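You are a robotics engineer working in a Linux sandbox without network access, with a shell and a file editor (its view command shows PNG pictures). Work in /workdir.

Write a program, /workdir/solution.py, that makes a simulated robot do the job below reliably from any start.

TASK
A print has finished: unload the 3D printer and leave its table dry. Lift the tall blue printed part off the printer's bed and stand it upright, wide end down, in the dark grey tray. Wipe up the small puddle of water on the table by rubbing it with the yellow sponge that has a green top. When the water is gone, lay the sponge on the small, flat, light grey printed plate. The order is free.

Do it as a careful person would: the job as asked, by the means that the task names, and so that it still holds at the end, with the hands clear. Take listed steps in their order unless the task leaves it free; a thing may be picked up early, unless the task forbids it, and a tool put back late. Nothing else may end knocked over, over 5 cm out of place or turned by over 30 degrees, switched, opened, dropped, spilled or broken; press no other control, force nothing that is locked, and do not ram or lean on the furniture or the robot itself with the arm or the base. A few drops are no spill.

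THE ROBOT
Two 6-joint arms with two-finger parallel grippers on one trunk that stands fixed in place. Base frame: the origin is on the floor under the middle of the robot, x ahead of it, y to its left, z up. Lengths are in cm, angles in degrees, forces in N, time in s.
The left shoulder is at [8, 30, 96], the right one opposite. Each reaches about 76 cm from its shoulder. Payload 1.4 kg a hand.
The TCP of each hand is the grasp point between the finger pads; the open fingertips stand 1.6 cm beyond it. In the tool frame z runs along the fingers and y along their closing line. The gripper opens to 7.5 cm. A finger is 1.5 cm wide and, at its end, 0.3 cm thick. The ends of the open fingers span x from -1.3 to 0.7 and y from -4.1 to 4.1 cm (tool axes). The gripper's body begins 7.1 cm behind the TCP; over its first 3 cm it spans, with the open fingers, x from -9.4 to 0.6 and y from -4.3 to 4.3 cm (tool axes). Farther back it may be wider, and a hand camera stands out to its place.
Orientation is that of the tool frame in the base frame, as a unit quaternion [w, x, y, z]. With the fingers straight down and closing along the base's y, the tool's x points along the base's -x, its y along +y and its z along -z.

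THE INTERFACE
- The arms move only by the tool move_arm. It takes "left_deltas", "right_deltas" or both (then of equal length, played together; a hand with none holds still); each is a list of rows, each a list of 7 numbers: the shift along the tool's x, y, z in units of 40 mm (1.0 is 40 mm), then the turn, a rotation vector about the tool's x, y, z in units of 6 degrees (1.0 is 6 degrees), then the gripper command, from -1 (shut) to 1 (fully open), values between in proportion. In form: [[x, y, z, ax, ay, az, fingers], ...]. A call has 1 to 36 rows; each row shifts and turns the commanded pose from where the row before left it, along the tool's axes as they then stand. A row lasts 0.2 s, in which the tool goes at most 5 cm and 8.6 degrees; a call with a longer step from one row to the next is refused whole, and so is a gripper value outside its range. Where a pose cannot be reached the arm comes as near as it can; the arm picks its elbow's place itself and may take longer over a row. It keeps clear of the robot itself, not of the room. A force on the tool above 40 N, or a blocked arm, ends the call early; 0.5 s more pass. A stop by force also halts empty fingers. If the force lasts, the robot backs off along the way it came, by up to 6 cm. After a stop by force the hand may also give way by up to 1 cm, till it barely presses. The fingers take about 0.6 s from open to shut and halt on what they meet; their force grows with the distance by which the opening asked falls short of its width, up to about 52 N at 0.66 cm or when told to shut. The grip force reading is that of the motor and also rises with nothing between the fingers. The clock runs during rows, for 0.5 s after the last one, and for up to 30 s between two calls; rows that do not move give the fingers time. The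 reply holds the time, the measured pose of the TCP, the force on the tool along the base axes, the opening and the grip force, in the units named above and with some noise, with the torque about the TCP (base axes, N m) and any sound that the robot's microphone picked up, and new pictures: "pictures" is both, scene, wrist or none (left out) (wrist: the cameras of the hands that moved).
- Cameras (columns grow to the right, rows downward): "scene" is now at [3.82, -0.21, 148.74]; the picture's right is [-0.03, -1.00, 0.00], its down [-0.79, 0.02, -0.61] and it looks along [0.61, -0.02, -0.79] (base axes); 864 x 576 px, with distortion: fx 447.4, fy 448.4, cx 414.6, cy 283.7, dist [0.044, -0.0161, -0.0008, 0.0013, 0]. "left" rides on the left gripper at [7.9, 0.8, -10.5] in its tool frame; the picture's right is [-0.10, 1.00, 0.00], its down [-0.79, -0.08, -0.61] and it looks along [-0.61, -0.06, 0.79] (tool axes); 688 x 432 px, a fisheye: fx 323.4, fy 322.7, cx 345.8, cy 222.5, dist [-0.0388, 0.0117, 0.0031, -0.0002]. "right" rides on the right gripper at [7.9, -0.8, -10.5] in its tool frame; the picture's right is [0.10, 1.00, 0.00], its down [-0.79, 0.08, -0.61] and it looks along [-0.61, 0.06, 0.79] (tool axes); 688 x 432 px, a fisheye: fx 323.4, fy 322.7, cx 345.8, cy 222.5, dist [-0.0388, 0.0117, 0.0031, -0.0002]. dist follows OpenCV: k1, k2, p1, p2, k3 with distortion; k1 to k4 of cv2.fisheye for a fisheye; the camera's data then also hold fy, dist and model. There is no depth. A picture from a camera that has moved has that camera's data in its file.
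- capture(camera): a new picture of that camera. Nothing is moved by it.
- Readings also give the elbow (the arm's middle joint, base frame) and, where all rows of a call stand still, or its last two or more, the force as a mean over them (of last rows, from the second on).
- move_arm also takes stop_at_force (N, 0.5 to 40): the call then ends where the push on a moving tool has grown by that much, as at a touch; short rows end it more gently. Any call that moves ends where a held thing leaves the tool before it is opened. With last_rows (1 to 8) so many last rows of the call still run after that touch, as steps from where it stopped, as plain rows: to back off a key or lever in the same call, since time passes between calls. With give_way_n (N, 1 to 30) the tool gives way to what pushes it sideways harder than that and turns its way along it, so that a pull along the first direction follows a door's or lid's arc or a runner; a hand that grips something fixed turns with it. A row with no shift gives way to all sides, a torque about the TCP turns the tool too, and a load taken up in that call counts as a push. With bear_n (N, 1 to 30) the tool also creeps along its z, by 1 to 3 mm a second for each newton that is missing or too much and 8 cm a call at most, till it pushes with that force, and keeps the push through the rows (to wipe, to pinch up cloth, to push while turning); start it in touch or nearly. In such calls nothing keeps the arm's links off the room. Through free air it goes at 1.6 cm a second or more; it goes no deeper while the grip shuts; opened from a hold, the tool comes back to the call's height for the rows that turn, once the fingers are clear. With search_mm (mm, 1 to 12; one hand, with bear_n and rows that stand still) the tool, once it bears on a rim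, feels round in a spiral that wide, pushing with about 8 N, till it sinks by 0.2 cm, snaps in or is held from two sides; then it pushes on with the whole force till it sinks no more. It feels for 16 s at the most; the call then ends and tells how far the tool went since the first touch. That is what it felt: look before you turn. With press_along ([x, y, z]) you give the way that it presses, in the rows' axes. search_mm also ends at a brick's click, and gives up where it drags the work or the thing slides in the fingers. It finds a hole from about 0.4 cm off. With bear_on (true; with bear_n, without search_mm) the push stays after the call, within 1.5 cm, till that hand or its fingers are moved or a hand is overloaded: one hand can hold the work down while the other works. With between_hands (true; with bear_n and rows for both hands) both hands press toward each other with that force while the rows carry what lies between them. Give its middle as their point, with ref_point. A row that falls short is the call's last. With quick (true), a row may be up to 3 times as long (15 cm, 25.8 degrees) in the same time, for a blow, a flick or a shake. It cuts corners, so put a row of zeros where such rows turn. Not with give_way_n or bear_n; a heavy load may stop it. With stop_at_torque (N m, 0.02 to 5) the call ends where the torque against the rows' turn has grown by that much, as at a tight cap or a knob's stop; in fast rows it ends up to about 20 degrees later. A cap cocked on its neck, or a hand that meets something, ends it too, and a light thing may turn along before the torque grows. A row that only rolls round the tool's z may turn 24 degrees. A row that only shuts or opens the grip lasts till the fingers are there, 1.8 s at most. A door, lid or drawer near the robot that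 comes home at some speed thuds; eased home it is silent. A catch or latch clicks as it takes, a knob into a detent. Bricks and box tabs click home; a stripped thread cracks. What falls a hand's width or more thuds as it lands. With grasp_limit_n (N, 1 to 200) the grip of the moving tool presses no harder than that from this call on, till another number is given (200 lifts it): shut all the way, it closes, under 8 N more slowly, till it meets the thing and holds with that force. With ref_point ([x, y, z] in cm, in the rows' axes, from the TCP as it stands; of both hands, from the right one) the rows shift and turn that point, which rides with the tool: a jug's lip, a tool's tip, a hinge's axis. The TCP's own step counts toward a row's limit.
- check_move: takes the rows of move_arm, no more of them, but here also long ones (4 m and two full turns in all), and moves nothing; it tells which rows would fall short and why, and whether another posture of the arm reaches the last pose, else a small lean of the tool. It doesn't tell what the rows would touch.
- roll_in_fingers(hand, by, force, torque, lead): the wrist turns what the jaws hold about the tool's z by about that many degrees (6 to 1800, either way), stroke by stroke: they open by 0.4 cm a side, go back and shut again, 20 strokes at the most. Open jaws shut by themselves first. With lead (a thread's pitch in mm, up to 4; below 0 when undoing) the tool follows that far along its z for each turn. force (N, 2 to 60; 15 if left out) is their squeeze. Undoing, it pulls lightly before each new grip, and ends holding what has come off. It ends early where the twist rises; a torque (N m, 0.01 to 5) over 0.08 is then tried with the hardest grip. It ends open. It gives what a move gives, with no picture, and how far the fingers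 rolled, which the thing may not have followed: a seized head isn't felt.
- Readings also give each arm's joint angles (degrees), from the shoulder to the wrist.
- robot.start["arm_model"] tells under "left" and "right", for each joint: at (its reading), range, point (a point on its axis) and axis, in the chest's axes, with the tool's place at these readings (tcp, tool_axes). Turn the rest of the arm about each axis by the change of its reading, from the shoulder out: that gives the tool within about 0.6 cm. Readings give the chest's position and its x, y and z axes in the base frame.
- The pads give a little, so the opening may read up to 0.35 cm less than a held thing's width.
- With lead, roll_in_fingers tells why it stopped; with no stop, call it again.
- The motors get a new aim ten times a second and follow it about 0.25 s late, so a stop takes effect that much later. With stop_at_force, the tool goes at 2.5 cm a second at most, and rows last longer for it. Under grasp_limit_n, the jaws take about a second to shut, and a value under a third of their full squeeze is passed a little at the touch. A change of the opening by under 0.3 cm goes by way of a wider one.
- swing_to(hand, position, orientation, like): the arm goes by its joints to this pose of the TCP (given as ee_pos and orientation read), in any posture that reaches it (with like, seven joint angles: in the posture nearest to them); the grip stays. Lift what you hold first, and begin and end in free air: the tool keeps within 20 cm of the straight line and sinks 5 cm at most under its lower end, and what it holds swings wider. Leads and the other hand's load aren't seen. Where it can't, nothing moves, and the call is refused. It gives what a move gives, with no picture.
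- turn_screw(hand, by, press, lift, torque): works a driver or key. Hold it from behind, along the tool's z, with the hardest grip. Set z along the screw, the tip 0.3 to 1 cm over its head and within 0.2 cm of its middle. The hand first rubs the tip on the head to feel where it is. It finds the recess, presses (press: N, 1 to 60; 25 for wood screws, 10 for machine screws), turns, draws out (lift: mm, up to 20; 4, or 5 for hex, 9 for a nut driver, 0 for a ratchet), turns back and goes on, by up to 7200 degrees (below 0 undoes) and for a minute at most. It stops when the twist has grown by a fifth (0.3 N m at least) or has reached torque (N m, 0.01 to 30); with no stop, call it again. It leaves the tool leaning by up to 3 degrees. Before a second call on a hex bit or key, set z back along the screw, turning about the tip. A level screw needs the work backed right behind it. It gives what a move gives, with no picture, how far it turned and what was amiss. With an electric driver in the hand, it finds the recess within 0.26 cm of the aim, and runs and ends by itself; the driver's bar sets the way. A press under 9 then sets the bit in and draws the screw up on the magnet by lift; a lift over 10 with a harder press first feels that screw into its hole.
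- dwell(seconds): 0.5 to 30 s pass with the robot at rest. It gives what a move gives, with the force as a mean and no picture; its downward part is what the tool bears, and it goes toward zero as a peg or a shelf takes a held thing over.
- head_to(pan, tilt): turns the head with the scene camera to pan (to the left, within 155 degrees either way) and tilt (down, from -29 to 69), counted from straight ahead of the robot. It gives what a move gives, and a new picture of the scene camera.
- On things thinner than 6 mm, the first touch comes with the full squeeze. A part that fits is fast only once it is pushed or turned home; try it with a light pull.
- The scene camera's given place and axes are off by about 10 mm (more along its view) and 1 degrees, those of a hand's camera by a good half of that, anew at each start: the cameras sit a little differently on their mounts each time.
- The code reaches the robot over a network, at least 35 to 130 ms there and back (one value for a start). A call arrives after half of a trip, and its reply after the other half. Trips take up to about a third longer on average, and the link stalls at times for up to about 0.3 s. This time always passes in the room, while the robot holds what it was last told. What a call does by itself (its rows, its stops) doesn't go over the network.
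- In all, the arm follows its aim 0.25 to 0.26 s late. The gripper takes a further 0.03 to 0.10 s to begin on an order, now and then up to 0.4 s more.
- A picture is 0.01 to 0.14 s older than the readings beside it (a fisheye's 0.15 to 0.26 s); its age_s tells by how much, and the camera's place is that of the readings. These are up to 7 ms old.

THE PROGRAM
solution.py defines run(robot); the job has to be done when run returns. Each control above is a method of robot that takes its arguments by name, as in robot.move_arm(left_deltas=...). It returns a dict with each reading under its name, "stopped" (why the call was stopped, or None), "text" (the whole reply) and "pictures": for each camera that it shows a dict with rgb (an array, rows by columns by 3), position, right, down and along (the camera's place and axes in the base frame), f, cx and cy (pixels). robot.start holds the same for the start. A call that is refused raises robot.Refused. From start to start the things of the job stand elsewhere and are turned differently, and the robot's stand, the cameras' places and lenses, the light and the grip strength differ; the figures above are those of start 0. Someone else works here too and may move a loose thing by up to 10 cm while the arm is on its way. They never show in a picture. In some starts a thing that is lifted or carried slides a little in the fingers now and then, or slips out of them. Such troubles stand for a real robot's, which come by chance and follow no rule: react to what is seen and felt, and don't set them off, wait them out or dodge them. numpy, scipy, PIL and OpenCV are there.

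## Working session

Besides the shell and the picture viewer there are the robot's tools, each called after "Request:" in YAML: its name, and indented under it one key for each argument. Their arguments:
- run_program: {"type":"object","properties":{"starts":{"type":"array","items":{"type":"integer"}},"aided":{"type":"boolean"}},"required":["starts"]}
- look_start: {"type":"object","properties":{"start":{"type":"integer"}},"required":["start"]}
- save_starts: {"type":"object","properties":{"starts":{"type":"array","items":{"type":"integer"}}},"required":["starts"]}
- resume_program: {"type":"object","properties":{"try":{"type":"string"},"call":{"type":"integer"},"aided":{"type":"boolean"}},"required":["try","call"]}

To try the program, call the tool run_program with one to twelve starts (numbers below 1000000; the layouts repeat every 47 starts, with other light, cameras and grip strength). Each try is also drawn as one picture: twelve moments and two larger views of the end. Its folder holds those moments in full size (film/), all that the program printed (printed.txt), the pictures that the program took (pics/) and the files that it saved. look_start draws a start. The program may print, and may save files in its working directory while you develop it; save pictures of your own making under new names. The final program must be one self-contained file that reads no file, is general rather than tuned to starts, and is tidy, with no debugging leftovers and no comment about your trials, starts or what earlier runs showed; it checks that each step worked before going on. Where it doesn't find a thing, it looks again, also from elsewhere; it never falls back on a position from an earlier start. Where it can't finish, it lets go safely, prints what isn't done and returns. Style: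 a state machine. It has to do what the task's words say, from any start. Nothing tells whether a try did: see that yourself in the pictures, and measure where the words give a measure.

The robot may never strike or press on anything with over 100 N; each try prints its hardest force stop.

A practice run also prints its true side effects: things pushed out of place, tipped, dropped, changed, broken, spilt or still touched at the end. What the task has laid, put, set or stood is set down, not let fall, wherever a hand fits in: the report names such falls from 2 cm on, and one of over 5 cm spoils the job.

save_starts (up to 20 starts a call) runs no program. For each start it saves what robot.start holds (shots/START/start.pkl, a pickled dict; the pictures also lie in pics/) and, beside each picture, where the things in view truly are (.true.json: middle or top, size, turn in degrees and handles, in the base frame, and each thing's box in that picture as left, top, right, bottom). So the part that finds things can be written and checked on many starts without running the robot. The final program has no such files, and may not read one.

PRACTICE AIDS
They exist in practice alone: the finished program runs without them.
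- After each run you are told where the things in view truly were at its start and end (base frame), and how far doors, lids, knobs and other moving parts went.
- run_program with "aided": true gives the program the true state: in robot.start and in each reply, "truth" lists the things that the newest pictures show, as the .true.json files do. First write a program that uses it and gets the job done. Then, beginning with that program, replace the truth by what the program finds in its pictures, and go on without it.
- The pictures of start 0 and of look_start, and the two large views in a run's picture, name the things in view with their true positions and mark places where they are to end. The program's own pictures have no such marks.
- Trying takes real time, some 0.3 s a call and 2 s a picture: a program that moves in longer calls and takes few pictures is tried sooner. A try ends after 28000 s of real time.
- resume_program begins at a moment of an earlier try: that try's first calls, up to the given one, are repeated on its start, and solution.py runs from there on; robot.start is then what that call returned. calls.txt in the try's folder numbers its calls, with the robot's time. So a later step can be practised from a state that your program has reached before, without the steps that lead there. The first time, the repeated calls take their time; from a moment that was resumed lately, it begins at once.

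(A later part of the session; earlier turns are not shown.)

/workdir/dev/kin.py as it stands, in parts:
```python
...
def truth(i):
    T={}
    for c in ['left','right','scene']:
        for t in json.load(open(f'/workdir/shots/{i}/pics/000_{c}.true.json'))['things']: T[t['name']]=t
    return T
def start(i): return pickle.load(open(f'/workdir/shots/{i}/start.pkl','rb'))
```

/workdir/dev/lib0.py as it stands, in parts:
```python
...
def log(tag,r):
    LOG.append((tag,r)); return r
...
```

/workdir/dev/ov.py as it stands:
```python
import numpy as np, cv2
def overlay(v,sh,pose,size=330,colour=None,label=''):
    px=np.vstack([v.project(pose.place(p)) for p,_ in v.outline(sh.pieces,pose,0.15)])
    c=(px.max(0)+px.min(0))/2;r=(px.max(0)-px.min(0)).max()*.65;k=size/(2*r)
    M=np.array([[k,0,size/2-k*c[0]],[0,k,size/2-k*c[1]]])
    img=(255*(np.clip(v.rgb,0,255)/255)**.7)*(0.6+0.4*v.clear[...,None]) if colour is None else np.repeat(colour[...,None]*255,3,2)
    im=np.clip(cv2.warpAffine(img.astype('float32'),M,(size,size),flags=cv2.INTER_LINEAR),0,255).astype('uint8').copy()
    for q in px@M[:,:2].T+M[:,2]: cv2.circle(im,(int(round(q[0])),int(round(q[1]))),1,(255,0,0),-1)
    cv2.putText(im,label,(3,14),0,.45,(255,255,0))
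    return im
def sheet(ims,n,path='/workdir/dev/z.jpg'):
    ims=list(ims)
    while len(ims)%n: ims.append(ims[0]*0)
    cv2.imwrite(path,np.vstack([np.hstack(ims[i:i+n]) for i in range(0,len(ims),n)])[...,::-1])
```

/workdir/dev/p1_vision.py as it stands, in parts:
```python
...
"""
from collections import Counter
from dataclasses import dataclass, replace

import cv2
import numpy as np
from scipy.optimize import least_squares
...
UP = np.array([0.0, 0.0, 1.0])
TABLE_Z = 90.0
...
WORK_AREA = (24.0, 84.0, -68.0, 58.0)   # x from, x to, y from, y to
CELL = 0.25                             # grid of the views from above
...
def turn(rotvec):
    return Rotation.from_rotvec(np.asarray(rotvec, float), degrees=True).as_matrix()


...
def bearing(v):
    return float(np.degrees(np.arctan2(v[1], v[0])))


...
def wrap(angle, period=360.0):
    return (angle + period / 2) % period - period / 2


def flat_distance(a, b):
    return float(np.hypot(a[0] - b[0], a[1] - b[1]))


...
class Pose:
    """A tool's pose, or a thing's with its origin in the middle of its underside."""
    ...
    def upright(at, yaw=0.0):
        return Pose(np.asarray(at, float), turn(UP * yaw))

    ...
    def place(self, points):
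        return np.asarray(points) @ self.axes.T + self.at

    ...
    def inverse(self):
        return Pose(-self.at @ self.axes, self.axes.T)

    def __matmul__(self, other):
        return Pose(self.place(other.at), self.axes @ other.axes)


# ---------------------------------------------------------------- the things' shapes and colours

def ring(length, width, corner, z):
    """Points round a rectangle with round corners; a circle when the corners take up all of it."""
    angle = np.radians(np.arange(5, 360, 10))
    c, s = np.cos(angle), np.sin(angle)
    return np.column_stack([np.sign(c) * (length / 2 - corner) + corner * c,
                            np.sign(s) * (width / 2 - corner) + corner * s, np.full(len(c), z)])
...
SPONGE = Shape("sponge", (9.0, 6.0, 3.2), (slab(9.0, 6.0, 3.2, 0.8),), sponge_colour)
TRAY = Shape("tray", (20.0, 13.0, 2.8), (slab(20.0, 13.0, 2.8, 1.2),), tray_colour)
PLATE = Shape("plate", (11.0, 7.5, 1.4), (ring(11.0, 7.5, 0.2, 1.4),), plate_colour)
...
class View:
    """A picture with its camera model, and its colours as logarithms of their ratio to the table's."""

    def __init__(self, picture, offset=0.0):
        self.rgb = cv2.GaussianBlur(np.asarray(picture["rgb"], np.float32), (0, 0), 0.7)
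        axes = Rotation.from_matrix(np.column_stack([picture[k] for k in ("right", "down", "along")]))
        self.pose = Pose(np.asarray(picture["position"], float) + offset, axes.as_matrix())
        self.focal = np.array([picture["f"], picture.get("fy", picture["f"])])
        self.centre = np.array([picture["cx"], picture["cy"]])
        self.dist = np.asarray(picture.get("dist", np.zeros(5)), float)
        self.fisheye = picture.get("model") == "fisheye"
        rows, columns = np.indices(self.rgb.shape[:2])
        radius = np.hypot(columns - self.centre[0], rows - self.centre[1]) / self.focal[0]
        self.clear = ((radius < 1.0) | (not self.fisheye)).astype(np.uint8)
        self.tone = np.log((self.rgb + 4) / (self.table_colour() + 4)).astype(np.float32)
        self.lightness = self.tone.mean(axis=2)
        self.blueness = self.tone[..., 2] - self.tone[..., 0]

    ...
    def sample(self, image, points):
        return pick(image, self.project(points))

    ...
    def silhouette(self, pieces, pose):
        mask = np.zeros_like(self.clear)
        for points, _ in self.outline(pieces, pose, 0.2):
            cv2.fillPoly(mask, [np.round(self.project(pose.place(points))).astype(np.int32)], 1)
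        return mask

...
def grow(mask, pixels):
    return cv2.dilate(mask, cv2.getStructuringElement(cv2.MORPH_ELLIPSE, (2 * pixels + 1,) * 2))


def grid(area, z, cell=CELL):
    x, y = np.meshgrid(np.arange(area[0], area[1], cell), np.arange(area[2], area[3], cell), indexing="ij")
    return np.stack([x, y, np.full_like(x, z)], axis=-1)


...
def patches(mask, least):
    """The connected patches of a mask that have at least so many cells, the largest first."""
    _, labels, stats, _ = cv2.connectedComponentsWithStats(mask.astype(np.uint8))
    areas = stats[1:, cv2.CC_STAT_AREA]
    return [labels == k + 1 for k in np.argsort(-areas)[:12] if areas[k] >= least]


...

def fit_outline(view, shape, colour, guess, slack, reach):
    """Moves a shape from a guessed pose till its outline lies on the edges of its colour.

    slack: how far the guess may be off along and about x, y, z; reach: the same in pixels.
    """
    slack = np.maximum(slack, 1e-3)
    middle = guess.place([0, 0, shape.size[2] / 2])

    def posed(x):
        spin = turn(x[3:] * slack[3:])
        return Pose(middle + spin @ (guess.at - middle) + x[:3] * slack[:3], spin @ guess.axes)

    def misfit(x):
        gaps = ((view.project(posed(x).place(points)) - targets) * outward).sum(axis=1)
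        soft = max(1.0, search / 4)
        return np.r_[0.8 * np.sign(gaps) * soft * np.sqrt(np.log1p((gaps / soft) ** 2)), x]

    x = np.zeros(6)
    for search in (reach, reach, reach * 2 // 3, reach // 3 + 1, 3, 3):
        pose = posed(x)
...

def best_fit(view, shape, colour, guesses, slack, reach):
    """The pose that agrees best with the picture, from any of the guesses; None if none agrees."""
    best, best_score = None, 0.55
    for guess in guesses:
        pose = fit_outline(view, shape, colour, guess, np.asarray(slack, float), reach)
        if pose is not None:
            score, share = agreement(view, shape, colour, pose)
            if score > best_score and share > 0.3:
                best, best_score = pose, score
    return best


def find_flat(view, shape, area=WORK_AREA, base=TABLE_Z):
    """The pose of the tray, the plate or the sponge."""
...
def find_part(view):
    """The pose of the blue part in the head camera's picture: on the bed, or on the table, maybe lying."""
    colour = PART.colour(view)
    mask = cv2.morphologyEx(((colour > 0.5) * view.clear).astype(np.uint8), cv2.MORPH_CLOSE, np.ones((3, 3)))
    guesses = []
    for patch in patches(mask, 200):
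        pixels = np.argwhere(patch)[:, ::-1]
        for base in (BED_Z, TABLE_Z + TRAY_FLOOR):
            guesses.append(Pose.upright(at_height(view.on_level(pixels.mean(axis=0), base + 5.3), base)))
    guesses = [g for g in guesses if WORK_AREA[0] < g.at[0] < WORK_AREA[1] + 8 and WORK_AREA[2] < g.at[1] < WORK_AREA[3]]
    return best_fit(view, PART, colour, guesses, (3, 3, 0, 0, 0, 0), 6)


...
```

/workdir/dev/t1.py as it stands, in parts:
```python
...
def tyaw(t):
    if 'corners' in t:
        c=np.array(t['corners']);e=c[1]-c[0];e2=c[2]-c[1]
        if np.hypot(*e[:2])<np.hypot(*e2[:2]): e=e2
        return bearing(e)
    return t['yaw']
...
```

View /workdir/start0/pics/000_scene.png

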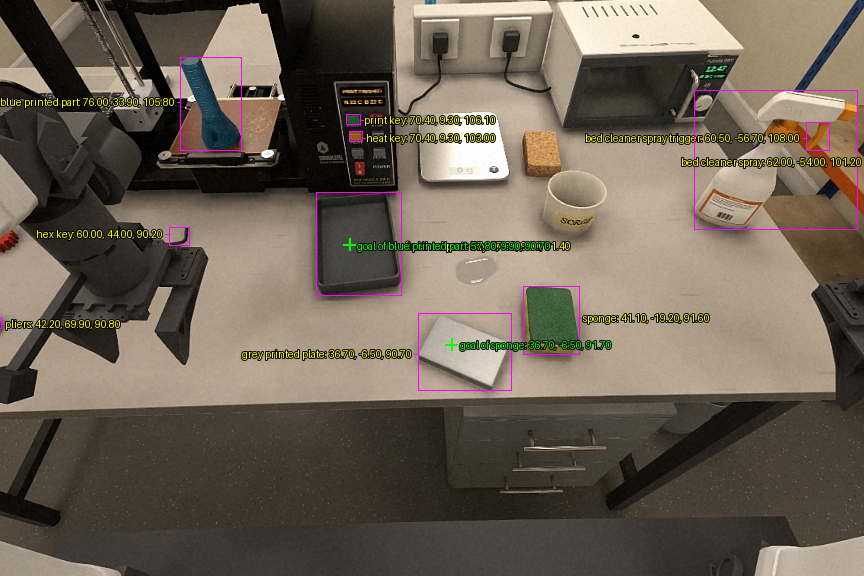

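```bash
cd /workdir/dev; cat t1.py; echo ----; cat t3.py; echo ----; cat reach.py | head -60; ls ../runs ../runs/006_start0; cat ../runs/006_start0/printed.txt | cut -c1-330
```

```text
import sys,time,os
from p1_vision import *
from kin import start,truth
np.set_printoptions(precision=2,suppress=True,linewidth=160)
ids=sorted(int(d) for d in os.listdir('/workdir/shots'))
def tyaw(t):
    if 'corners' in t:
        c=np.array(t['corners']);e=c[1]-c[0];e2=c[2]-c[1]
        if np.hypot(*e[:2])<np.hypot(*e2[:2]): e=e2
        return bearing(e)
    return t['yaw']
if __name__=='__main__':
  offs=[]
  for i in ids:
    s=start(i);T=truth(i);t0=time.time();v=View(s['pictures']['scene']);o=f'{i:2d}'
    for sh,n in((PART,'blue printed part'),(TRAY,'finished parts tray'),(PLATE,'grey printed plate'),(SPONGE,'sponge')):
        p=find_part(v) if sh is PART else find_flat(v,sh)
        if p is None: o+=f' | {sh.name} ------------------';continue
        e=p.at-T[n]['centre'];o+=f' | {sh.name} {e[0]:4.1f} {e[1]:4.1f} {wrap(p.yaw-tyaw(T[n]),180) if sh is not PART else p.at[2]:5.1f} {agreement(v,sh,sh.colour(v),p)[0]:.2f}'
    o+=f' {time.time()-t0:.1f}s'
    for side in('left','right'):
        w,x,y,z=s[side+'_orientation'];tool=Pose(np.array(s[side+'_ee_pos']),Rotation.from_quat([x,y,z,w]).as_matrix())
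        vv=View(s['pictures'][side]);d=camera_offset(vv,tool,vv.lightness)
        if d is not None: offs.append(d)
    print(o)
  offs=np.array(offs);print(len(offs),offs.mean(0),offs.std(0))
----
from t1 import *
import p1_vision as V
from ov import *
import pickle
def toolof(r,side):
    w,x,y,z=r[side+'_orientation'];return Pose(np.array(r[side+'_ee_pos']),Rotation.from_quat([x,y,z,w]).as_matrix())
if __name__=='__main__':
  data=[];ims=[]
  for run,idx,P in(('004_start1',(6,-3,-2),[81,28.9,98.9]),('005_start18',(9,11,14,15,17),[81,18.9,98.9])):
    LOG=pickle.load(open(f'/workdir/runs/{run}/log.pkl','rb'))
    vs=[View(r['pictures']['left']) for t,r in LOG if 'left' in r.get('pictures',{}) and r['left_width']>7.4]
    d=camera_offset(vs[0],toolof(LOG[0][1],'left'),np.max([np.log((v.rgb.mean(2)+4)/170) for v in vs],axis=0));print('offset',d)
    for k in idx:
        r=LOG[k][1] if k!=6 else [r for t,r in LOG if t=='level'][0];T=toolof(r,'left')
        v=View(r['pictures']['left'],T.axes@d)
        if k==17: P=[68,20.7,99]
        p=measure_part(v,Pose.upright(P),(3,3,3,10,10,0))
        if p is None: print('none');continue
        print(k,p.at,p.place([0,0,11]),rotvec(swing(UP,p.axes[:,2])),agreement(v,PART,PART.colour(v),p),T.at)
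        ims+=[overlay(v,PART,p,250),overlay(v,PART,p,250,PART.colour(v))]
        # silhouette radius against height
        if k in(6,-3,-2,9,11):
            side=unit(np.cross(p.axes[:,2],p.at-v.pose.at));h=np.arange(1,14,.5);out=[]
            for sg in(1,-1):
                rr=np.interp(h,[0,1.2,5.5,14],[3.15,3.15,1.55,1.55]);P0=p.at+h[:,None]*p.axes[:,2]+sg*rr[:,None]*side
                a=v.project(P0);b=v.project(P0+sg*side*.1);sc=np.linalg.norm(b-a,axis=1)*10
                o,u=edge_offsets(v,PART.colour(v),a,unit(b-a),5);out.append(np.where(u,rr+o/sc,np.nan))
            print('   ',np.mean(out,0))
  sheet(ims,6)
----
from kin import *
import os
ids=sorted(int(d) for d in os.listdir('/workdir/shots'))
K=Kin(start(0),'right')
for i in ids:
    T=truth(i);S=T['sponge'];c=np.array(S['corners']);e=c[1]-c[0];e2=c[2]-c[1]
    if np.hypot(*e[:2])<np.hypot(*e2[:2]): e=e2
    yaw=np.degrees(np.arctan2(e[1],e[0]));p=np.array(S['centre']);p[2]=92.5
    rad=np.degrees(np.arctan2(p[1]+30,p[0]-6))
    rel=(yaw-rad+90)%180-90
    out=[]
    for lean in (15,25,30,35,40,45):
        q,err=K.ik(p,tool(rad+rel,lean))
        out.append(f'{err:4.1f}/{q[2]:3.0f}')
    g=np.array(T['grey printed plate']['centre']);g[2]=93.9
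    radg=np.degrees(np.arctan2(g[1]+30,g[0]-6));relg=(T['grey printed plate']['yaw']-radg+90)%180-90
    o2=[]
    for lean in (25,35,45):
        q,err=K.ik(g,tool(radg+relg,lean));q2,err2=K.ik(g,tool(radg,lean))
        o2.append(f'{err:4.1f}|{err2:3.1f}')
    print(f'{i:2d} d={np.hypot(p[0]-6,p[1]+30):.0f} rel={rel:4.0f}',*out,f'  plate d={np.hypot(g[0]-6,g[1]+30):.0f} rel={relg:4.0f}',*o2)
../runs:
004_start1
005_start18
006_start0

../runs/006_start0:
calls.txt
film
film.png
log.pkl
pics
printed.txt
solution.py
[L] t=3.2 want [ 50.  32. 104.] got [ 50.13  32.   104.3 ] d=[0.13 0.   0.3 ] rot=[ 0.16 -0.16 -0.  ] F=[0.7, -1.1, 1.4] w=7.52 gf=0.1 q=[-4.1, -6.7, 0.0, 143.1, -46.7, 85.8, -0.2] stop=None
[L] t=3.9 want [ 50.  32. 102.] got [ 50.07  32.   102.03] d=[0.07 0.   0.03] rot=[ 0.16 -0.   -0.  ] F=[1.0, -0.8, 3.3] w=7.52 gf=0.1 q=[-4.1, -3.1, 0.0, 146.1, -53.0, 85.8, -0.2] stop=None
[Ldown] t=5.3 want [ 50.   32.  101.4] got [ 49.98  32.   101.3 ] d=[-0.02  0.   -0.1 ] rot=[ 0.16 -0.   -0.  ] F=[-0.9, -0.8, 1.4] w=7.52 gf=0.1 q=[-4.2, -1.9, 0.0, 147.1, -55.2, 85.8, -0.2] stop=None
[Ldown] t=6.7 want [ 50.   32.  100.8] got [ 50.06  32.04 100.78] d=[ 0.06  0.04 -0.02] rot=[ 0.32 -0.16 -0.  ] F=[-0.1, -0.9, 2.5] w=7.52 gf=0.0 q=[-4.2, -0.6, 0.0, 147.6, -57.1, 85.8, -0.2] stop=None
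[Ldown] t=8.0 want [ 50.   32.  100.2] got [ 49.95  32.11 100.17] d=[-0.05  0.11 -0.03] rot=[ 0.32 -0.16 -0.  ] F=[0.7, -0.7, 2.5] w=7.52 gf=0.0 q=[-4.4, 0.4, 0.0, 148.5, -59.1, 85.6, -0.2] stop=None
[Ldown] t=9.4 want [50.  32.  99.6] got [49.93 32.06 99.69] d=[-0.07  0.06  0.09] rot=[-0.   -0.32 -0.16] F=[0.9, -0.4, 1.5] w=7.52 gf=0.0 q=[-4.3, 1.6, 0.0, 149.1, -61.0, 85.7, 0.0] stop=None
[Ldown] t=10.8 want [50. 32. 99.] got [49.95 32.09 99.92] d=[-0.05  0.09  0.92] rot=[ 0.16 -1.62 -0.  ] F=[-1.3, -0.7, 4.8] w=7.52 gf=0.1 q=[-4.3, 2.2, 0.0, 149.5, -63.3, 85.6, 0.0] stop=None
[Ldown] t=12.1 want [50.  32.  98.4] got [ 50.04  32.07 100.19] d=[0.04 0.07 1.79] rot=[ 0.24 -3.16 -0.08] F=[-2.7, -0.2, 7.4] w=7.52 gf=0.1 q=[-4.3, 3.0, 0.0, 149.9, -66.1, 85.6, 0.0] stop=None
[Ldown] t=13.5 want [50.  32.  97.8] got [ 50.12  32.09 100.49] d=[0.12 0.09 2.69] rot=[ 0.32 -4.94 -0.  ] F=[-3.4, -1.6, 8.8] w=7.52 gf=0.1 q=[-4.4, 4.1, 0.0, 150.3, -69.3, 85.6, 0.0] stop=None
[Ldown] t=14.8 want [50.  32.  97.2] got [ 50.35  32.13 100.76] d=[0.35 0.13 3.56] rot=[ 0.49 -6.57 -0.  ] F=[-4.4, -1.1, 10.8] w=7.52 gf=0.0 q=[-4.4, 5.5, 0.0, 150.3, -72.5, 85.7, 0.0] stop=None
[Ldown] t=16.2 want [50.  32.  96.6] got [ 50.39  32.09 101.04] d=[0.39 0.09 4.44] rot=[ 0.65 -8.28 -0.  ] F=[-6.3, -0.3, 12.8] w=7.52 gf=0.0 q=[-4.3, 6.7, 0.0, 150.6, -75.6, 85.7, 0.0] stop=None
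[Lup] t=17.4 want [ 50.   32.  104.6] got [ 49.66  32.01 103.71] d=[-0.34  0.01 -0.89] rot=[-0.08  0.49  0.08] F=[-2.6, -1.6, -3.1] w=7.52 gf=0.0 q=[-4.3, -7.2, 0.0, 144.3, -46.6, 85.7, 0.0] stop=None
[Lhome] t=20.4 want [ 28.  34. 102.] got [ 28.12  33.72 102.46] d=[ 0.12 -0.28  0.46] rot=[-0.47 -0.41 -0.25] F=[-2.9, -1.2, -4.2] w=7.52 gf=0.0 q=[-9.9, -9.4, 0.0, 102.0, 77.1, 89.5, 0.0] stop=None
[hover] t=22.9 want [ 34.78 -18.49 103.08] got [ 34.52 -18.64 102.92] d=[-0.26 -0.15 -0.16] rot=[0.   0.76 0.32] F=[-2.9, -3.3, -3.4] w=7.52 gf=0.1 q=[26.7, -8.2, 0.0, 103.2, 58.1, 106.4, 28.9] stop=None
[hover] t=24.1 want [ 37.94 -18.84  97.99] got [ 38.27 -18.58  98.52] d=[0.33 0.26 0.53] rot=[ 0.26 -1.33 -0.18] F=[-1.4, -0.4, 1.4] w=7.52 gf=0.0 q=[24.0, -3.3, 0.0, 109.5, 44.1, 105.9, 26.5] stop=None
[hover] t=24.9 want [ 37.94 -18.84  97.99] got [ 38.17 -18.76  98.03] d=[0.23 0.08 0.04] rot=[ 0.05 -0.33 -0.49] F=[0.7, 2.0, 1.9] w=7.52 gf=0.0 q=[23.6, -2.6, 0.0, 109.7, 44.4, 105.6, 26.4] stop=None
[at] t=26.6 want [ 41.1 -19.2  92.9] got [ 40.75 -19.29  92.87] d=[-0.35 -0.09 -0.03] rot=[-0.45  0.53  0.19] F=[-0.3, 1.1, 1.1] w=7.52 gf=0.1 q=[20.9, 4.5, 0.0, 114.1, 33.0, 104.2, 23.4] stop=None
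[at] t=27.4 want [ 41.1 -19.2  92.9] got [ 41.   -19.17  92.67] d=[-0.1   0.03 -0.23] rot=[-0.21  0.29  0.15] F=[-1.9, -1.0, 0.8] w=7.52 gf=0.0 q=[20.9, 4.9, 0.0, 114.3, 32.1, 104.1, 23.4] stop=None
[shut] t=32.2 want [ 41.1 -19.2  92.9] got [ 41.33 -19.16  92.83] d=[ 0.23  0.04 -0.07] rot=[ 0.33 -0.35  0.19] F=[-1.9, 0.5, 1.7] w=3.52 gf=7.3 q=[20.6, 4.8, 0.0, 114.1, 31.5, 103.7, 23.4] stop=None
{'name': 'sponge', 'centre': [41.2, -19.0, 91.7], 'corners': [[45.7, -16.3, 90.5], [37.2, -15.5, 90.5], [36.6, -21.8, 90.5], [45.1, -22.6, 90.5]], 'top_z': 93.3}
[lift] t=33.7 want [ 41.1 -19.2  98.9] got [ 40.87 -19.3   97.87] d=[-0.23 -0.1  -1.03] rot=[-0.17  1.1   0.14] F=[-0.7, -0.8, -2.1] w=3.2 gf=7.7 q=[20.5, 3.3, 0.0, 103.7, 45.0, 103.6, 23.3] stop=None
{'name': 'sponge', 'centre': [40.8, -19.2, 96.3], 'corners': [[45.2, -16.4, 95.2], [36.9, -15.6, 95.2], [36.3, -22.0, 95.2], [44.5, -22.9, 95.2]], 'top_z': 98.3}
[over] t=35.3 want [ 53.  -11.   96.9] got [ 53.2  -11.05  97.7 ] d=[ 0.2  -0.05  0.8 ] rot=[ 0.39 -1.03 -0.5 ] F=[-9.6, -3.7, -3.9] w=3.2 gf=7.7 q=[21.9, 32.7, 0.0, 66.4, 47.7, 90.2, 0.2] stop=None
[over] t=36.1 want [ 53.  -11.   94.9] got [ 53.14 -11.    95.49] d=[0.14 0.   0.59] rot=[ 0.   -0.29 -0.08] F=[5.2, 2.0, 2.2] w=3.2 gf=7.7 q=[22.0, 33.3, 0.0, 70.3, 44.1, 90.1, 0.0] stop=None
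[down] t=37.4 want [ 53.  -11.   94.2] got [ 53.02 -11.11  94.55] d=[ 0.02 -0.11  0.35] rot=[-0.07  0.06 -0.08] F=[1.2, 0.1, 1.6] w=3.2 gf=7.4 q=[22.0, 33.3, 0.0, 72.3, 42.5, 90.1, 0.0] stop=None
{'name': 'sponge', 'centre': [53.1, -11.1, 93.0], 'corners': [[58.1, -12.6, 91.9], [55.7, -6.6, 91.8], [48.0, -9.7, 91.7], [50.4, -15.7, 91.8]], 'top_z': 94.9}
[down] t=38.8 want [ 53.  -11.   93.5] got [ 53.13 -11.04  94.09] d=[ 0.13 -0.04  0.59] rot=[-0.03 -0.3   0.03] F=[0.1, -0.4, 1.9] w=3.2 gf=7.9 q=[22.0, 33.3, 0.0, 73.4, 41.1, 90.1, -0.1] stop=None
{'name': 'sponge', 'centre': [53.2, -11.0, 92.5], 'corners': [[58.2, -12.5, 91.5], [55.8, -6.5, 91.4], [48.1, -9.7, 91.3], [50.5, -15.6, 91.3]], 'top_z': 94.5}
[down] t=40.1 want [ 53.  -11.   92.8] got [ 53.14 -11.02  93.32] d=[ 0.14 -0.02  0.52] rot=[-0.01 -0.4   0.03] F=[1.4, 1.0, 2.4] w=3.2 gf=8.1 q=[22.0, 33.4, 0.0, 75.1, 39.1, 90.1, -0.1] stop=None
{'name': 'sponge', 'centre': [53.2, -11.0, 91.9], 'corners': [[58.2, -12.5, 90.8], [55.8, -6.5, 90.7], [48.1, -9.7, 90.6], [50.5, -15.6, 90.7]], 'top_z': 93.7}
[down] t=41.5 want [ 53.  -11.   92.1] got [ 53.28 -10.98  92.94] d=[0.28 0.02 0.84] rot=[ 0.23 -0.87 -0.03] F=[2.4, -0.1, 4.0] w=3.2 gf=8.6 q=[22.0, 33.4, 0.0, 76.1, 37.6, 90.1, -0.1] stop=None
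{'name': 'sponge', 'centre': [53.3, -11.0, 91.7], 'corners': [[58.3, -12.4, 90.6], [56.0, -6.5, 90.5], [48.1, -9.7, 90.5], [50.6, -15.6, 90.6]], 'top_z': 93.4}
[down] t=42.9 want [ 53.  -11.   91.4] got [ 53.39 -10.95  92.75] d=[0.39 0.05 1.35] rot=[ 0.29 -1.2  -0.05] F=[1.7, 1.1, 6.0] w=3.2 gf=9.0 q=[21.9, 33.4, 0.0, 76.7, 36.6, 90.1, -0.2] stop=None
{'name': 'sponge', 'centre': [53.4, -11.0, 91.7], 'corners': [[58.4, -12.3, 90.5], [56.0, -6.5, 90.4], [48.2, -9.7, 90.5], [50.6, -15.6, 90.6]], 'top_z': 93.4}
[down] t=44.2 want [ 53.  -11.   90.7] got [ 53.5  -10.93  92.54] d=[0.5  0.07 1.84] rot=[ 0.59 -1.76  0.13] F=[1.9, 0.9, 7.3] w=3.2 gf=9.7 q=[21.9, 33.1, 0.0, 77.9, 35.1, 90.1, -0.2] stop=None
{'name': 'sponge', 'centre': [53.4, -10.9, 91.6], 'corners': [[58.5, -12.3, 90.4], [56.1, -6.5, 90.3], [48.2, -9.7, 90.5], [50.7, -15.5, 90.6]], 'top_z': 93.4}
[rub] t=45.6 want [51.88 -8.22 90.7 ] got [53.06 -9.55 92.71] d=[ 1.18 -1.33  2.01] rot=[-1.28 -3.17 -0.85] F=[-3.6, -4.9, 3.5] w=3.2 gf=8.8 q=[24.6, 33.0, 0.0, 77.9, 34.8, 94.0, 1.6] stop=None
[rub] t=47.6 want [ 54.12 -13.78  90.7 ] got [ 54.59 -12.21  92.83] d=[0.47 1.57 2.13] rot=[ 2.87 -2.52  1.61] F=[0.6, 2.6, 5.0] w=3.2 gf=8.3 q=[19.0, 33.1, 0.0, 77.8, 33.7, 86.0, -2.7] stop=None
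{'name': 'sponge', 'centre': [54.5, -11.6, 91.7], 'corners': [[59.6, -12.7, 90.4], [56.9, -7.0, 90.8], [49.3, -10.3, 90.7], [51.7, -16.1, 92.9]], 'top_z': 93.6}
[rub] t=49.5 want [51.88 -8.22 90.7 ] got [53.42 -8.95 92.81] d=[ 1.54 -0.73  2.11] rot=[-0.19 -4.32 -0.47] F=[0.2, -1.9, 5.0] w=3.2 gf=9.1 q=[24.9, 33.0, 0.0, 78.3, 32.9, 93.5, 1.7] stop=None
[rub] t=51.5 want [ 54.12 -13.78  90.7 ] got [ 54.71 -11.9   92.75] d=[0.59 1.88 2.05] rot=[ 3.4  -2.94  1.75] F=[-4.0, 1.5, 3.4] w=3.2 gf=8.2 q=[19.2, 33.2, 0.0, 78.2, 32.7, 85.7, -2.6] stop=None
{'name': 'sponge', 'centre': [54.6, -11.2, 91.7], 'corners': [[59.7, -12.3, 90.4], [57.1, -6.6, 90.9], [49.4, -9.8, 90.7], [51.8, -15.7, 92.8]], 'top_z': 93.6}
[up] t=52.7 want [ 54.12 -13.78  97.7 ] got [ 53.96 -13.56  97.71] d=[-0.16  0.22  0.01] rot=[0.64 0.39 0.63] F=[-10.0, -3.2, -3.5] w=3.2 gf=6.9 q=[18.2, 33.7, 0.0, 64.4, 50.1, 87.0, -3.3] stop=None
[away] t=54.6 want [ 40. -25. 100.] got [ 40.53 -24.84 100.08] d=[0.53 0.16 0.08] rot=[-0.69 -0.35  0.41] F=[4.3, 1.1, 2.6] w=3.2 gf=7.9 q=[8.5, -3.0, 0.0, 105.9, 44.9, 89.6, -2.0] stop=None
[plate] t=56.8 want [36.7 -6.5 97.3] got [36.4  -7.08 97.17] d=[-0.3  -0.58 -0.13] rot=[-0.11  0.26 -1.12] F=[-5.9, -4.5, -4.6] w=3.2 gf=7.4 q=[33.3, 6.4, 0.0, 102.1, 43.0, 75.3, -24.8] stop=None
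[plate] t=58.0 want [36.7 -6.5 94.3] got [36.9  -6.34 94.85] d=[0.2  0.16 0.55] rot=[ 0.13 -0.2  -0.02] F=[-0.5, 0.0, 1.8] w=3.2 gf=7.6 q=[33.8, 8.5, 0.0, 105.1, 37.4, 75.1, -25.3] stop=None
[plate] t=58.8 want [36.7 -6.5 94.3] got [37.1  -6.24 94.53] d=[0.4  0.26 0.23] rot=[ 0.58 -0.87 -0.17] F=[2.8, 1.6, 4.7] w=3.2 gf=8.6 q=[33.7, 8.5, 0.0, 106.2, 35.7, 75.0, -25.3] stop=None
{'name': 'sponge', 'centre': [37.2, -6.1, 93.1], 'corners': [[42.0, -3.9, 92.0], [36.3, -1.0, 92.0], [32.5, -8.5, 91.9], [38.2, -11.4, 92.0]], 'top_z': 94.9}
[open] t=60.6 want [36.7 -6.5 94.3] got [36.94 -6.31 94.22] d=[ 0.24  0.19 -0.08] rot=[ 0.33 -0.71  0.37] F=[-0.8, -0.8, 0.5] w=7.48 gf=0.0 q=[33.8, 8.5, 0.0, 106.7, 35.5, 74.9, -25.8] stop=None
[back] t=61.7 want [ 34.78 -10.28 101.08] got [ 34.62 -10.22  99.98] d=[-0.16  0.06 -1.1 ] rot=[-0.94  0.61  0.49] F=[-1.5, 1.0, -4.0] w=7.48 gf=0.0 q=[30.3, 0.5, 0.0, 101.6, 51.4, 73.5, -29.3] stop=None
[home] t=64.5 want [ 28. -36. 102.] got [ 28.15 -36.02 102.04] d=[ 0.15 -0.02  0.04] rot=[ 1.24 -0.59  0.55] F=[-1.0, 1.0, -1.9] w=7.48 gf=0.1 q=[-15.8, -8.3, 0.0, 102.2, 76.0, 87.6, -6.1] stop=None
```

```bash
cd /workdir/dev; cat > t5.py <<'EOF'
from t1 import *
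import pickle
LOG=pickle.load(open('/workdir/runs/006_start0/log.pkl','rb'))
print(LOG[3][1].keys()); print(LOG[3][1]['text'][:1500])
def rectdist(p,t,L,W):
    q=np.abs((p-np.array(t['centre']))@turn(UP*tyaw(t)))[:2]-[L/2,W/2]
    return np.linalg.norm(np.maximum(q,0))
for i in ids:
    T=truth(i);P=np.array(T['blue printed part']['centre']);W=np.array([P[0]-23,P[1]-45.5,90])
    tr=T['finished parts tray'];pl=T['grey printed plate'];sp=T['sponge']
    rad=bearing(W-[6,-30,0])
    f=lambda t:wrap(bearing(np.array(t['centre'])-W)-rad)
    S=np.array(sp['centre'])
    print(f"{i:2d} W={W[:2]} r={flat_distance(W,[6,-30]):.0f} tray edge {rectdist(W,tr,20,13):4.1f} c {flat_distance(W,tr['centre']):4.1f} @{f(tr):4.0f} | plate {rectdist(W,pl,11,7.5):4.1f} @{f(pl):4.0f} | sponge {rectdist(W,sp,9,6):4.1f} tub {flat_distance(S,P+[-13,-61,0]):4.1f} bottle {flat_distance(S,P+[-14,-88,0]):4.1f} | part r={flat_distance(P,[6,30])-2:.1f}")
print(truth(0).keys())
EOF
python3 t5.py
```

```text
dict_keys(['stopped', 'text', 'time', 'left_ee_pos', 'left_orientation', 'left_wrist_force', 'left_mean force', 'left_wrist_torque', 'left_width', 'left_gripper_force', 'left_joint angles', 'left_elbow', 'right_ee_pos', 'right_orientation', 'right_wrist_force', 'right_mean force', 'right_wrist_torque', 'right_width', 'right_gripper_force', 'right_joint angles', 'right_elbow', "left joints allow a turn about the tool's z of", 'chest position', 'chest axes', 'head pan, tilt', 'truth', 'pictures'])
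time: 5.3
left_ee_pos: [49.98, 32.0, 101.3]
left_orientation: [0.707, 0.001, 0.707, 0.001]
left_wrist_force: [-0.9, -0.8, 1.4]
left_mean force: [-1.2, -0.86, 2.63]
left_wrist_torque: [-0.01, 0.04, -0.01]
left_width: 7.52
left_gripper_force: 0.1
left_joint angles: [-4.2, -1.9, 0.0, 147.1, -55.2, 85.8, -0.2]
left_elbow: [7.11, 30.11, 122.4]
right_ee_pos: [23.78, -46.1, 103.44]
right_orientation: [0.003, 0.004, 1.0, 0.002]
right_wrist_force: [0.0, 1.0, 0.8]
right_mean force: [0.01, 0.39, 0.02]
right_wrist_torque: [-0.03, -0.01, 0.01]
right_width: 7.52
right_gripper_force: 0.1
right_joint angles: [-36.2, 1.4, 0.0, 90.8, 87.7, 89.7, -35.8]
right_elbow: [8.09, -31.59, 122.39]
left joints allow a turn about the tool's z of: [110.0, -110.0]
chest position: [0.0, -0.0, 96.0]
chest axes: [[1.0, 0.0, 0.0], [0.0, 1.0, 0.0], [0.0, 0.0, 1.0]]
head pan, tilt: [-1.4, 52.1]
 0 W=[ 53.  -11.6] r=50 tray edge 14.3 c 22.0 @  56 | plate 13.1 @ 141 | sponge  8.7 tub 23.3 bottle 40.7 | part r=68.1
 1 W=[ 58.  -16.6] r=54 tray edge 24.0 c 35.5 @  68 | plate 14.6 @ 131 | sponge  8.4 tub 21.7 bottle 39.5 | part r=73.0
 2 W=[ 53.  -11.6] r=50 tray edge 21.8 c 32.8 @  61 | plate 25.8 @  99 | sponge 14.1 tub 27.0 bottle 41.2 | part r=68.1
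 3 W=[ 58.  -21.6] r=53 tray edge 12.4 c 24.3 @  64 | plate 11.5 @ 104 | sponge 20.6 tub 13.8 bottle 21.5 | part r=73.2
 4 W=[ 58.  -21.6] r=53 tray edge 12.4 c 24.1 @  68 | plate 12.3 @ 128 | sponge 15.6 tub 28.6 bottle 42.0 | part r=73.2
 5 W=[ 53.  -11.6] r=50 tray edge 27.6 c 38.1 @  60 | plate 13.3 @ 109 | sponge 21.0 tub 18.0 bottle 21.4 | part r=68.1
 6 W=[ 58.  -16.6] r=54 tray edge 13.8 c 25.4 @  58 | plate 13.9 @ 120 | sponge 11.3 tub 15.0 bottle 30.8 | part r=73.0
 7 W=[ 53.  -21.6] r=48 tray edge 19.3 c 29.4 @  69 | plate 10.9 @ 161 | sponge 11.6 tub 14.4 bottle 30.2 | part r=68.3
 8 W=[ 53.  -21.6] r=48 tray edge 18.5 c 29.3 @  74 | plate 16.8 @ 137 | sponge  9.1 tub 11.3 bottle 30.0 | part r=68.3
 9 W=[ 58.  -21.6] r=53 tray edge  9.1 c 20.5 @  57 | plate 18.1 @ 125 | sponge  5.4 tub 12.3 bottle 34.1 | part r=73.2
10 W=[ 58.  -16.6] r=54 tray edge 20.6 c 27.1 @  65 | plate 18.2 @ 111 | sponge 20.2 tub 23.9 bottle 30.0 | part r=73.0
12 W=[ 58.  -16.6] r=54 tray edge 19.4 c 30.6 @  57 | plate 15.4 @  98 | sponge  9.7 tub 18.7 bottle 35.2 | part r=73.0
13 W=[ 53.  -21.6] r=48 tray edge 18.4 c 29.9 @  66 | plate 11.7 @ 126 | sponge 13.4 tub 12.9 bottle 26.9 | part r=68.3
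14 W=[ 58.  -16.6] r=54 tray edge 20.2 c 32.1 @  61 | plate 17.2 @ 121 | sponge 13.7 tub 22.7 bottle 35.7 | part r=73.0
15 W=[ 53.  -21.6] r=48 tray edge 21.1 c 33.0 @  67 | plate 14.8 @ 129 | sponge  8.5 tub 24.0 bottle 42.3 | part r=68.3
16 W=[ 58.  -16.6] r=54 tray edge 12.7 c 24.0 @  56 | plate 20.5 @ 117 | sponge  9.5 tub 12.8 bottle 31.6 | part r=73.0
17 W=[ 58.  -16.6] r=54 tray edge 10.6 c 22.3 @  59 | plate 22.6 @ 117 | sponge 17.4 tub 22.1 bottle 31.4 | part r=73.0
18 W=[ 58.  -26.6] r=52 tray edge  8.2 c 16.8 @  69 | plate 10.2 @ 161 | sponge 20.8 tub 28.6 bottle 36.4 | part r=73.8
19 W=[ 58.  -16.6] r=54 tray edge 14.9 c 26.5 @  68 | plate 18.9 @ 110 | sponge  7.7 tub 14.4 bottle 34.4 | part r=73.0
20 W=[ 58.  -16.6] r=54 tray edge 24.3 c 31.0 @  68 | plate 17.0 @ 120 | sponge 14.7 tub 12.0 bottle 27.0 | part r=73.0
21 W=[ 53.  -11.6] r=50 tray edge 18.9 c 30.1 @  58 | plate 25.4 @ 103 | sponge 10.1 tub 23.8 bottle 40.2 | part r=68.1
22 W=[ 53.  -26.6] r=47 tray edge 21.6 c 33.2 @  80 | plate 16.1 @ 141 | sponge 22.7 tub 22.1 bottle 26.3 | part r=68.9
23 W=[ 53.  -26.6] r=47 tray edge 11.6 c 21.8 @  69 | plate 18.7 @ 109 | sponge 19.6 tub 22.9 bottle 29.5 | part r=68.9
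24 W=[ 58.  -21.6] r=53 tray edge 11.0 c 18.2 @  63 | plate 19.2 @ 113 | sponge  6.1 tub 17.7 bottle 36.7 | part r=73.2
25 W=[ 53.  -11.6] r=50 tray edge 13.3 c 23.8 @  59 | plate 17.2 @ 112 | sponge 19.9 tub 23.5 bottle 31.3 | part r=68.1
26 W=[ 58.  -21.6] r=53 tray edge 14.5 c 25.9 @  60 | plate 10.7 @ 103 | sponge 10.7 tub 21.8 bottle 37.3 | part r=73.2
27 W=[ 53.  -11.6] r=50 tray edge 13.7 c 24.6 @  60 | plate  7.9 @ 141 | sponge 14.7 tub 13.9 bottle 26.1 | part r=68.1
28 W=[ 53.  -11.6] r=50 tray edge 22.4 c 31.3 @  62 | plate 11.7 @  95 | sponge 19.6 tub 13.6 bottle 22.4 | part r=68.1
29 W=[ 53.  -16.6] r=49 tray edge  7.9 c 18.4 @  64 | plate 24.3 @ 105 | sponge 15.5 tub 29.0 bottle 44.8 | part r=68.0
30 W=[ 53.  -16.6] r=49 tray edge  8.8 c 19.9 @  64 | plate 23.9 @ 101 | sponge 20.1 tub 18.8 bottle 25.3 | part r=68.0
31 W=[ 53.  -21.6] r=48 tray edge 13.7 c 24.3 @  60 | plate 15.0 @ 106 | sponge 22.4 tub 24.0 bottle 29.9 | part r=68.3
32 W=[ 53.  -11.6] r=50 tray edge 19.3 c 25.8 @  59 | plate 19.9 @  98 | sponge 16.6 tub 16.2 bottle 25.7 | part r=68.1
33 W=[53.  -1.6] r=55 tray edge 18.8 c 25.3 @  49 | plate 11.7 @ 115 | sponge 14.4 tub 19.7 bottle 32.0 | part r=69.4
34 W=[ 53.  -11.6] r=50 tray edge 11.4 c 23.0 @  54 | plate 19.8 @ 101 | sponge 10.7 tub 11.8 bottle 28.7 | part r=68.1
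35 W=[ 53.  -11.6] r=50 tray edge 28.8 c 38.8 @  57 | plate 16.9 @ 109 | sponge 12.7 tub 11.4 bottle 26.4 | part r=68.1
36 W=[ 53.  -11.6] r=50 tray edge 17.0 c 28.9 @  62 | plate 24.1 @ 104 | sponge 19.9 tub 16.1 bottle 21.5 | part r=68.1
37 W=[ 58.  -16.6] r=54 tray edge  9.3 c 21.2 @  58 | plate 16.8 @ 120 | sponge  8.5 tub 25.5 bottle 44.2 | part r=73.0
38 W=[ 58.  -16.6] r=54 tray edge 15.9 c 27.3 @  59 | plate 12.1 @ 125 | sponge 14.6 tub 13.9 bottle 26.0 | part r=73.0
39 W=[ 58.  -21.6] r=53 tray edge 22.5 c 29.3 @  70 | plate 12.2 @ 152 | sponge 10.3 tub 20.7 bottle 36.4 | part r=73.2
40 W=[ 53.  -16.6] r=49 tray edge 10.0 c 20.9 @  54 | plate 12.2 @ 101 | sponge 12.5 tub 16.3 bottle 30.7 | part r=68.0
41 W=[ 58.  -16.6] r=54 tray edge 20.6 c 31.4 @  69 | plate 27.3 @ 110 | sponge 11.7 tub 29.7 bottle 47.5 | part r=73.0
42 W=[ 58.  -16.6] r=54 tray edge 10.2 c 20.4 @  62 | plate 18.9 @ 103 | sponge 16.4 tub 21.0 bottle 31.7 | part r=73.0
43 W=[ 58.  -16.6] r=54 tray edge 28.1 c 37.8 @  70 | plate 25.5 @ 105 | sponge 21.8 tub 23.7 bottle 28.1 | part r=73.0
44 W=[ 53.  -11.6] r=50 tray edge 10.9 c 21.9 @  48 | plate 23.9 @  94 | sponge 16.2 tub 27.3 bottle 39.5 | part r=68.1
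45 W=[ 53.  -11.6] r=50 tray edge 27.0 c 37.3 @  61 | plate 16.9 @ 112 | sponge 18.5 tub 28.9 bottle 40.0 | part r=68.1
46 W=[ 53.  -11.6] r=50 tray edge 19.0 c 26.7 @  57 | plate 14.3 @ 110 | sponge 19.9 tub 15.8 bottle 20.9 | part r=68.1
dict_keys(['blue printed part', 'finished parts tray', 'sponge', 'grey printed plate', 'hex key', 'bed cleaner spray trigger', 'bed cleaner spray', 'pliers', 'heat key', 'print key'])
```

```bash
cd /workdir/dev; python3 - <<'EOF'
import re
s=open('p1_vision.py').read()
s=s.replace('''from collections import Counter
from dataclasses import dataclass, replace
''','''from collections import Counter
from dataclasses import dataclass
from enum import Enum, auto
from itertools import product
''')
s=s.replace('''    def __matmul__(self, other):
        return Pose(self.place(other.at), self.axes @ other.axes)
''','''    def __matmul__(self, other):
        return Pose(self.place(other.at), self.axes @ other.axes)

    @staticmethod
    def step(values):
        """From a shift and a rotation vector."""
        return Pose(np.asarray(values[:3], float), turn(values[3:]))


NO_STEP = Pose.step(np.zeros(6))
''')
s=s.replace('''    def __init__(self, picture, offset=0.0):''','''    def __init__(self, picture, correction=NO_STEP):''')
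s=s.replace('''        self.pose = Pose(np.asarray(picture["position"], float) + offset, axes.as_matrix())
''','''        self.given = Pose(np.asarray(picture["position"], float), axes.as_matrix())
        self.pose = self.given @ correction
''')
s=s.replace('''def fit_outline(view, shape, colour, guess, slack, reach):
    """Moves a shape from a guessed pose till its outline lies on the edges of its colour.

    slack: how far the guess may be off along and about x, y, z; reach: the same in pixels.
    """
    slack = np.maximum(slack, 1e-3)
    middle = guess.place([0, 0, shape.size[2] / 2])

    def posed(x):
        spin = turn(x[3:] * slack[3:])
        return Pose(middle + spin @ (guess.at - middle) + x[:3] * slack[:3], spin @ guess.axes)
''','''def fit_outline(view, shape, colour, guess, slack, reach, frame=None):
    """Moves a shape from a guessed pose till its outline lies on the edges of its colour.

    slack: how far the guess may be off along and about the axes of the frame, which are the base's
    through the shape's middle unless given; reach: how far in pixels.
    """
    slack = np.maximum(slack, 1e-3)
    frame = frame or Pose.upright(guess.place([0, 0, shape.size[2] / 2]))
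    within = frame.inverse() @ guess

    def posed(x):
        return frame @ Pose.step(x * slack) @ within
''')
s=s.replace('''def best_fit(view, shape, colour, guesses, slack, reach):''','''def best_fit(view, shape, colour, guesses, slack, reach, frame=None):''')
s=s.replace('''np.asarray(slack, float), reach)''','''np.asarray(slack, float), reach, frame)''')
s=s.replace('''    guesses = [g for g in guesses if WORK_AREA[0] < g.at[0] < WORK_AREA[1] + 8 and WORK_AREA[2] < g.at[1] < WORK_AREA[3]]
''','''    guesses = [g for g in guesses if WORK_AREA[0] < g.at[0] < WORK_AREA[1] + 8 and WORK_AREA[2] < g.at[1] < WORK_AREA[3]]
''')
open('p1_vision.py','w').write(s)
EOF
cat > t6.py <<'EOF'
from t1 import *
from ov import *
import pickle
class TableMap:
    """The table as the head camera sees it, from above: what is in the way, and what looks wet."""

    def __init__(self, view, things):
        self.points = grid(WORK_AREA, TABLE_Z)
        light, blue = view.sample(view.lightness, self.points), view.sample(view.blueness, self.points)
        self.seen = view.sample(view.clear, self.points) > 0
        plain = self.seen & (np.abs(light) < 0.45) & (np.abs(blue) < 0.12)

        def excess(values):
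            values = cv2.GaussianBlur(values, (0, 0), 1.3)
            coded = np.where(plain, np.clip(128 + 250 * values, 0, 255), 128).astype(np.uint8)
            return values - (cv2.medianBlur(coded, 49) - 128.0) / 250

        light, blue = excess(light), excess(blue)
        self.taken = (~plain | (light < -0.22) | (blue < -0.04) | (blue > 0.09)).astype(np.uint8)
        self.taken = cv2.morphologyEx(self.taken, cv2.MORPH_OPEN, np.ones((2, 2)))
        for shape, pose in things:
            self.taken |= view.sample(view.silhouette(shape.pieces, pose), self.points)
        self.wetness = np.minimum(-light / 0.08, blue / 0.035) * (grow(self.taken, 5) == 0)
if __name__=='__main__':
  ims=[]
  g=lambda a:np.repeat(np.clip(a,0,255).astype('uint8')[::-1,::-1,None],3,2)
  for i in ids:
    v=View(start(i)['pictures']['scene']);T=truth(i);P=T['blue printed part']['centre']
    th=[(sh,p) for sh in(TRAY,PLATE,SPONGE) if (p:=find_flat(v,sh))]
    m=TableMap(v,th)
    mask=cv2.morphologyEx((m.wetness>0.5).astype('uint8'),cv2.MORPH_CLOSE,np.ones((5,5)))
    mask2=cv2.morphologyEx(mask,cv2.MORPH_OPEN,np.ones((3,3)))
    ps=patches(mask2,4)
    print(i,[(round(p.sum()*CELL**2,1),(m.points[p].mean(0)[:2]-[P[0]-23,P[1]-45.5]).round(1).tolist()) for p in ps[:4]])
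    im=g(m.wetness*255);im[...,0]=np.maximum(im[...,0],120*m.taken[::-1,::-1])
    ims.append(cv2.resize(im,None,fx=.75,fy=.75,interpolation=cv2.INTER_AREA))
  sheet(ims[:24],4)
EOF
python3 t6.py
```

```text
0 [(np.float64(27.3), [-0.8, -0.2])]
1 [(np.float64(21.0), [-1.5, 1.2]), (np.float64(0.6), [-19.8, -42.6])]
2 [(np.float64(27.9), [0.9, 1.1]), (np.float64(1.1), [27.1, 7.4])]
3 [(np.float64(23.0), [-0.8, 3.1])]
4 [(np.float64(25.5), [-0.8, 0.3])]
5 [(np.float64(26.2), [-0.6, 1.6])]
6 [(np.float64(25.0), [-0.6, 1.5]), (np.float64(1.5), [-19.9, -40.3])]
7 [(np.float64(22.2), [-0.4, 2.0])]
8 [(np.float64(26.7), [1.9, 1.3])]
9 [(np.float64(20.2), [-1.2, 2.8]), (np.float64(2.1), [-19.5, -30.6])]
10 [(np.float64(27.0), [1.1, 2.5]), (np.float64(1.2), [-17.0, -40.2])]
12 [(np.float64(24.1), [-0.3, 4.0]), (np.float64(0.6), [-0.2, -40.6])]
13 [(np.float64(25.8), [0.6, 0.6])]
14 [(np.float64(25.3), [-2.3, 1.9])]
15 [(np.float64(23.5), [-2.4, 2.3]), (np.float64(0.9), [27.2, -6.6])]
16 [(np.float64(24.5), [-1.6, 2.0])]
17 [(np.float64(23.1), [-1.3, 2.4]), (np.float64(0.4), [25.6, -49.6])]
18 [(np.float64(24.5), [-0.3, -0.8]), (np.float64(0.8), [-19.0, -34.8])]
19 [(np.float64(25.5), [0.1, 1.7])]
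20 [(np.float64(24.3), [-1.0, 2.5])]
21 [(np.float64(25.8), [0.5, 0.6])]
22 [(np.float64(28.2), [0.5, -0.1])]
23 [(np.float64(23.2), [-1.8, 2.4])]
24 [(np.float64(22.0), [-2.2, 2.8]), (np.float64(6.6), [22.7, 3.4]), (np.float64(0.6), [-17.0, 79.1])]
25 [(np.float64(27.0), [-0.8, 1.7]), (np.float64(0.9), [30.2, -8.4])]
26 [(np.float64(22.6), [-2.0, 1.7])]
27 [(np.float64(24.2), [-3.1, 2.0]), (np.float64(0.9), [21.1, -4.0])]
28 [(np.float64(25.6), [0.3, 0.6]), (np.float64(5.4), [27.8, 5.4])]
29 [(np.float64(19.5), [-1.6, 1.3])]
30 [(np.float64(26.1), [-0.8, 2.1])]
31 [(np.float64(24.2), [-2.3, 2.8]), (np.float64(0.8), [22.1, -3.4])]
32 [(np.float64(27.6), [-0.7, 1.1]), (np.float64(0.9), [25.0, -8.4])]
33 [(np.float64(25.8), [-1.8, 2.0]), (np.float64(5.6), [22.4, 1.7])]
34 [(np.float64(25.0), [-0.8, 2.9])]
35 [(np.float64(25.9), [-1.3, 3.3])]
36 [(np.float64(27.8), [1.2, 1.1])]
37 [(np.float64(23.4), [-0.2, 1.8]), (np.float64(2.0), [-16.3, -39.2])]
38 [(np.float64(24.7), [-1.0, 2.1]), (np.float64(0.6), [-0.5, -41.9])]
39 [(np.float64(22.8), [-1.6, 1.8])]
40 [(np.float64(22.4), [-2.8, 1.4])]
41 [(np.float64(20.6), [0.8, -0.4])]
42 [(np.float64(24.2), [-1.2, 1.3])]
43 [(np.float64(25.1), [-1.0, 1.2]), (np.float64(1.6), [-18.9, -41.2])]
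44 [(np.float64(27.6), [-0.9, 0.5])]
45 [(np.float64(28.9), [0.1, 1.5]), (np.float64(3.1), [26.7, 8.0])]
46 [(np.float64(27.0), [0.6, 1.8]), (np.float64(0.6), [27.5, 6.6])]
```

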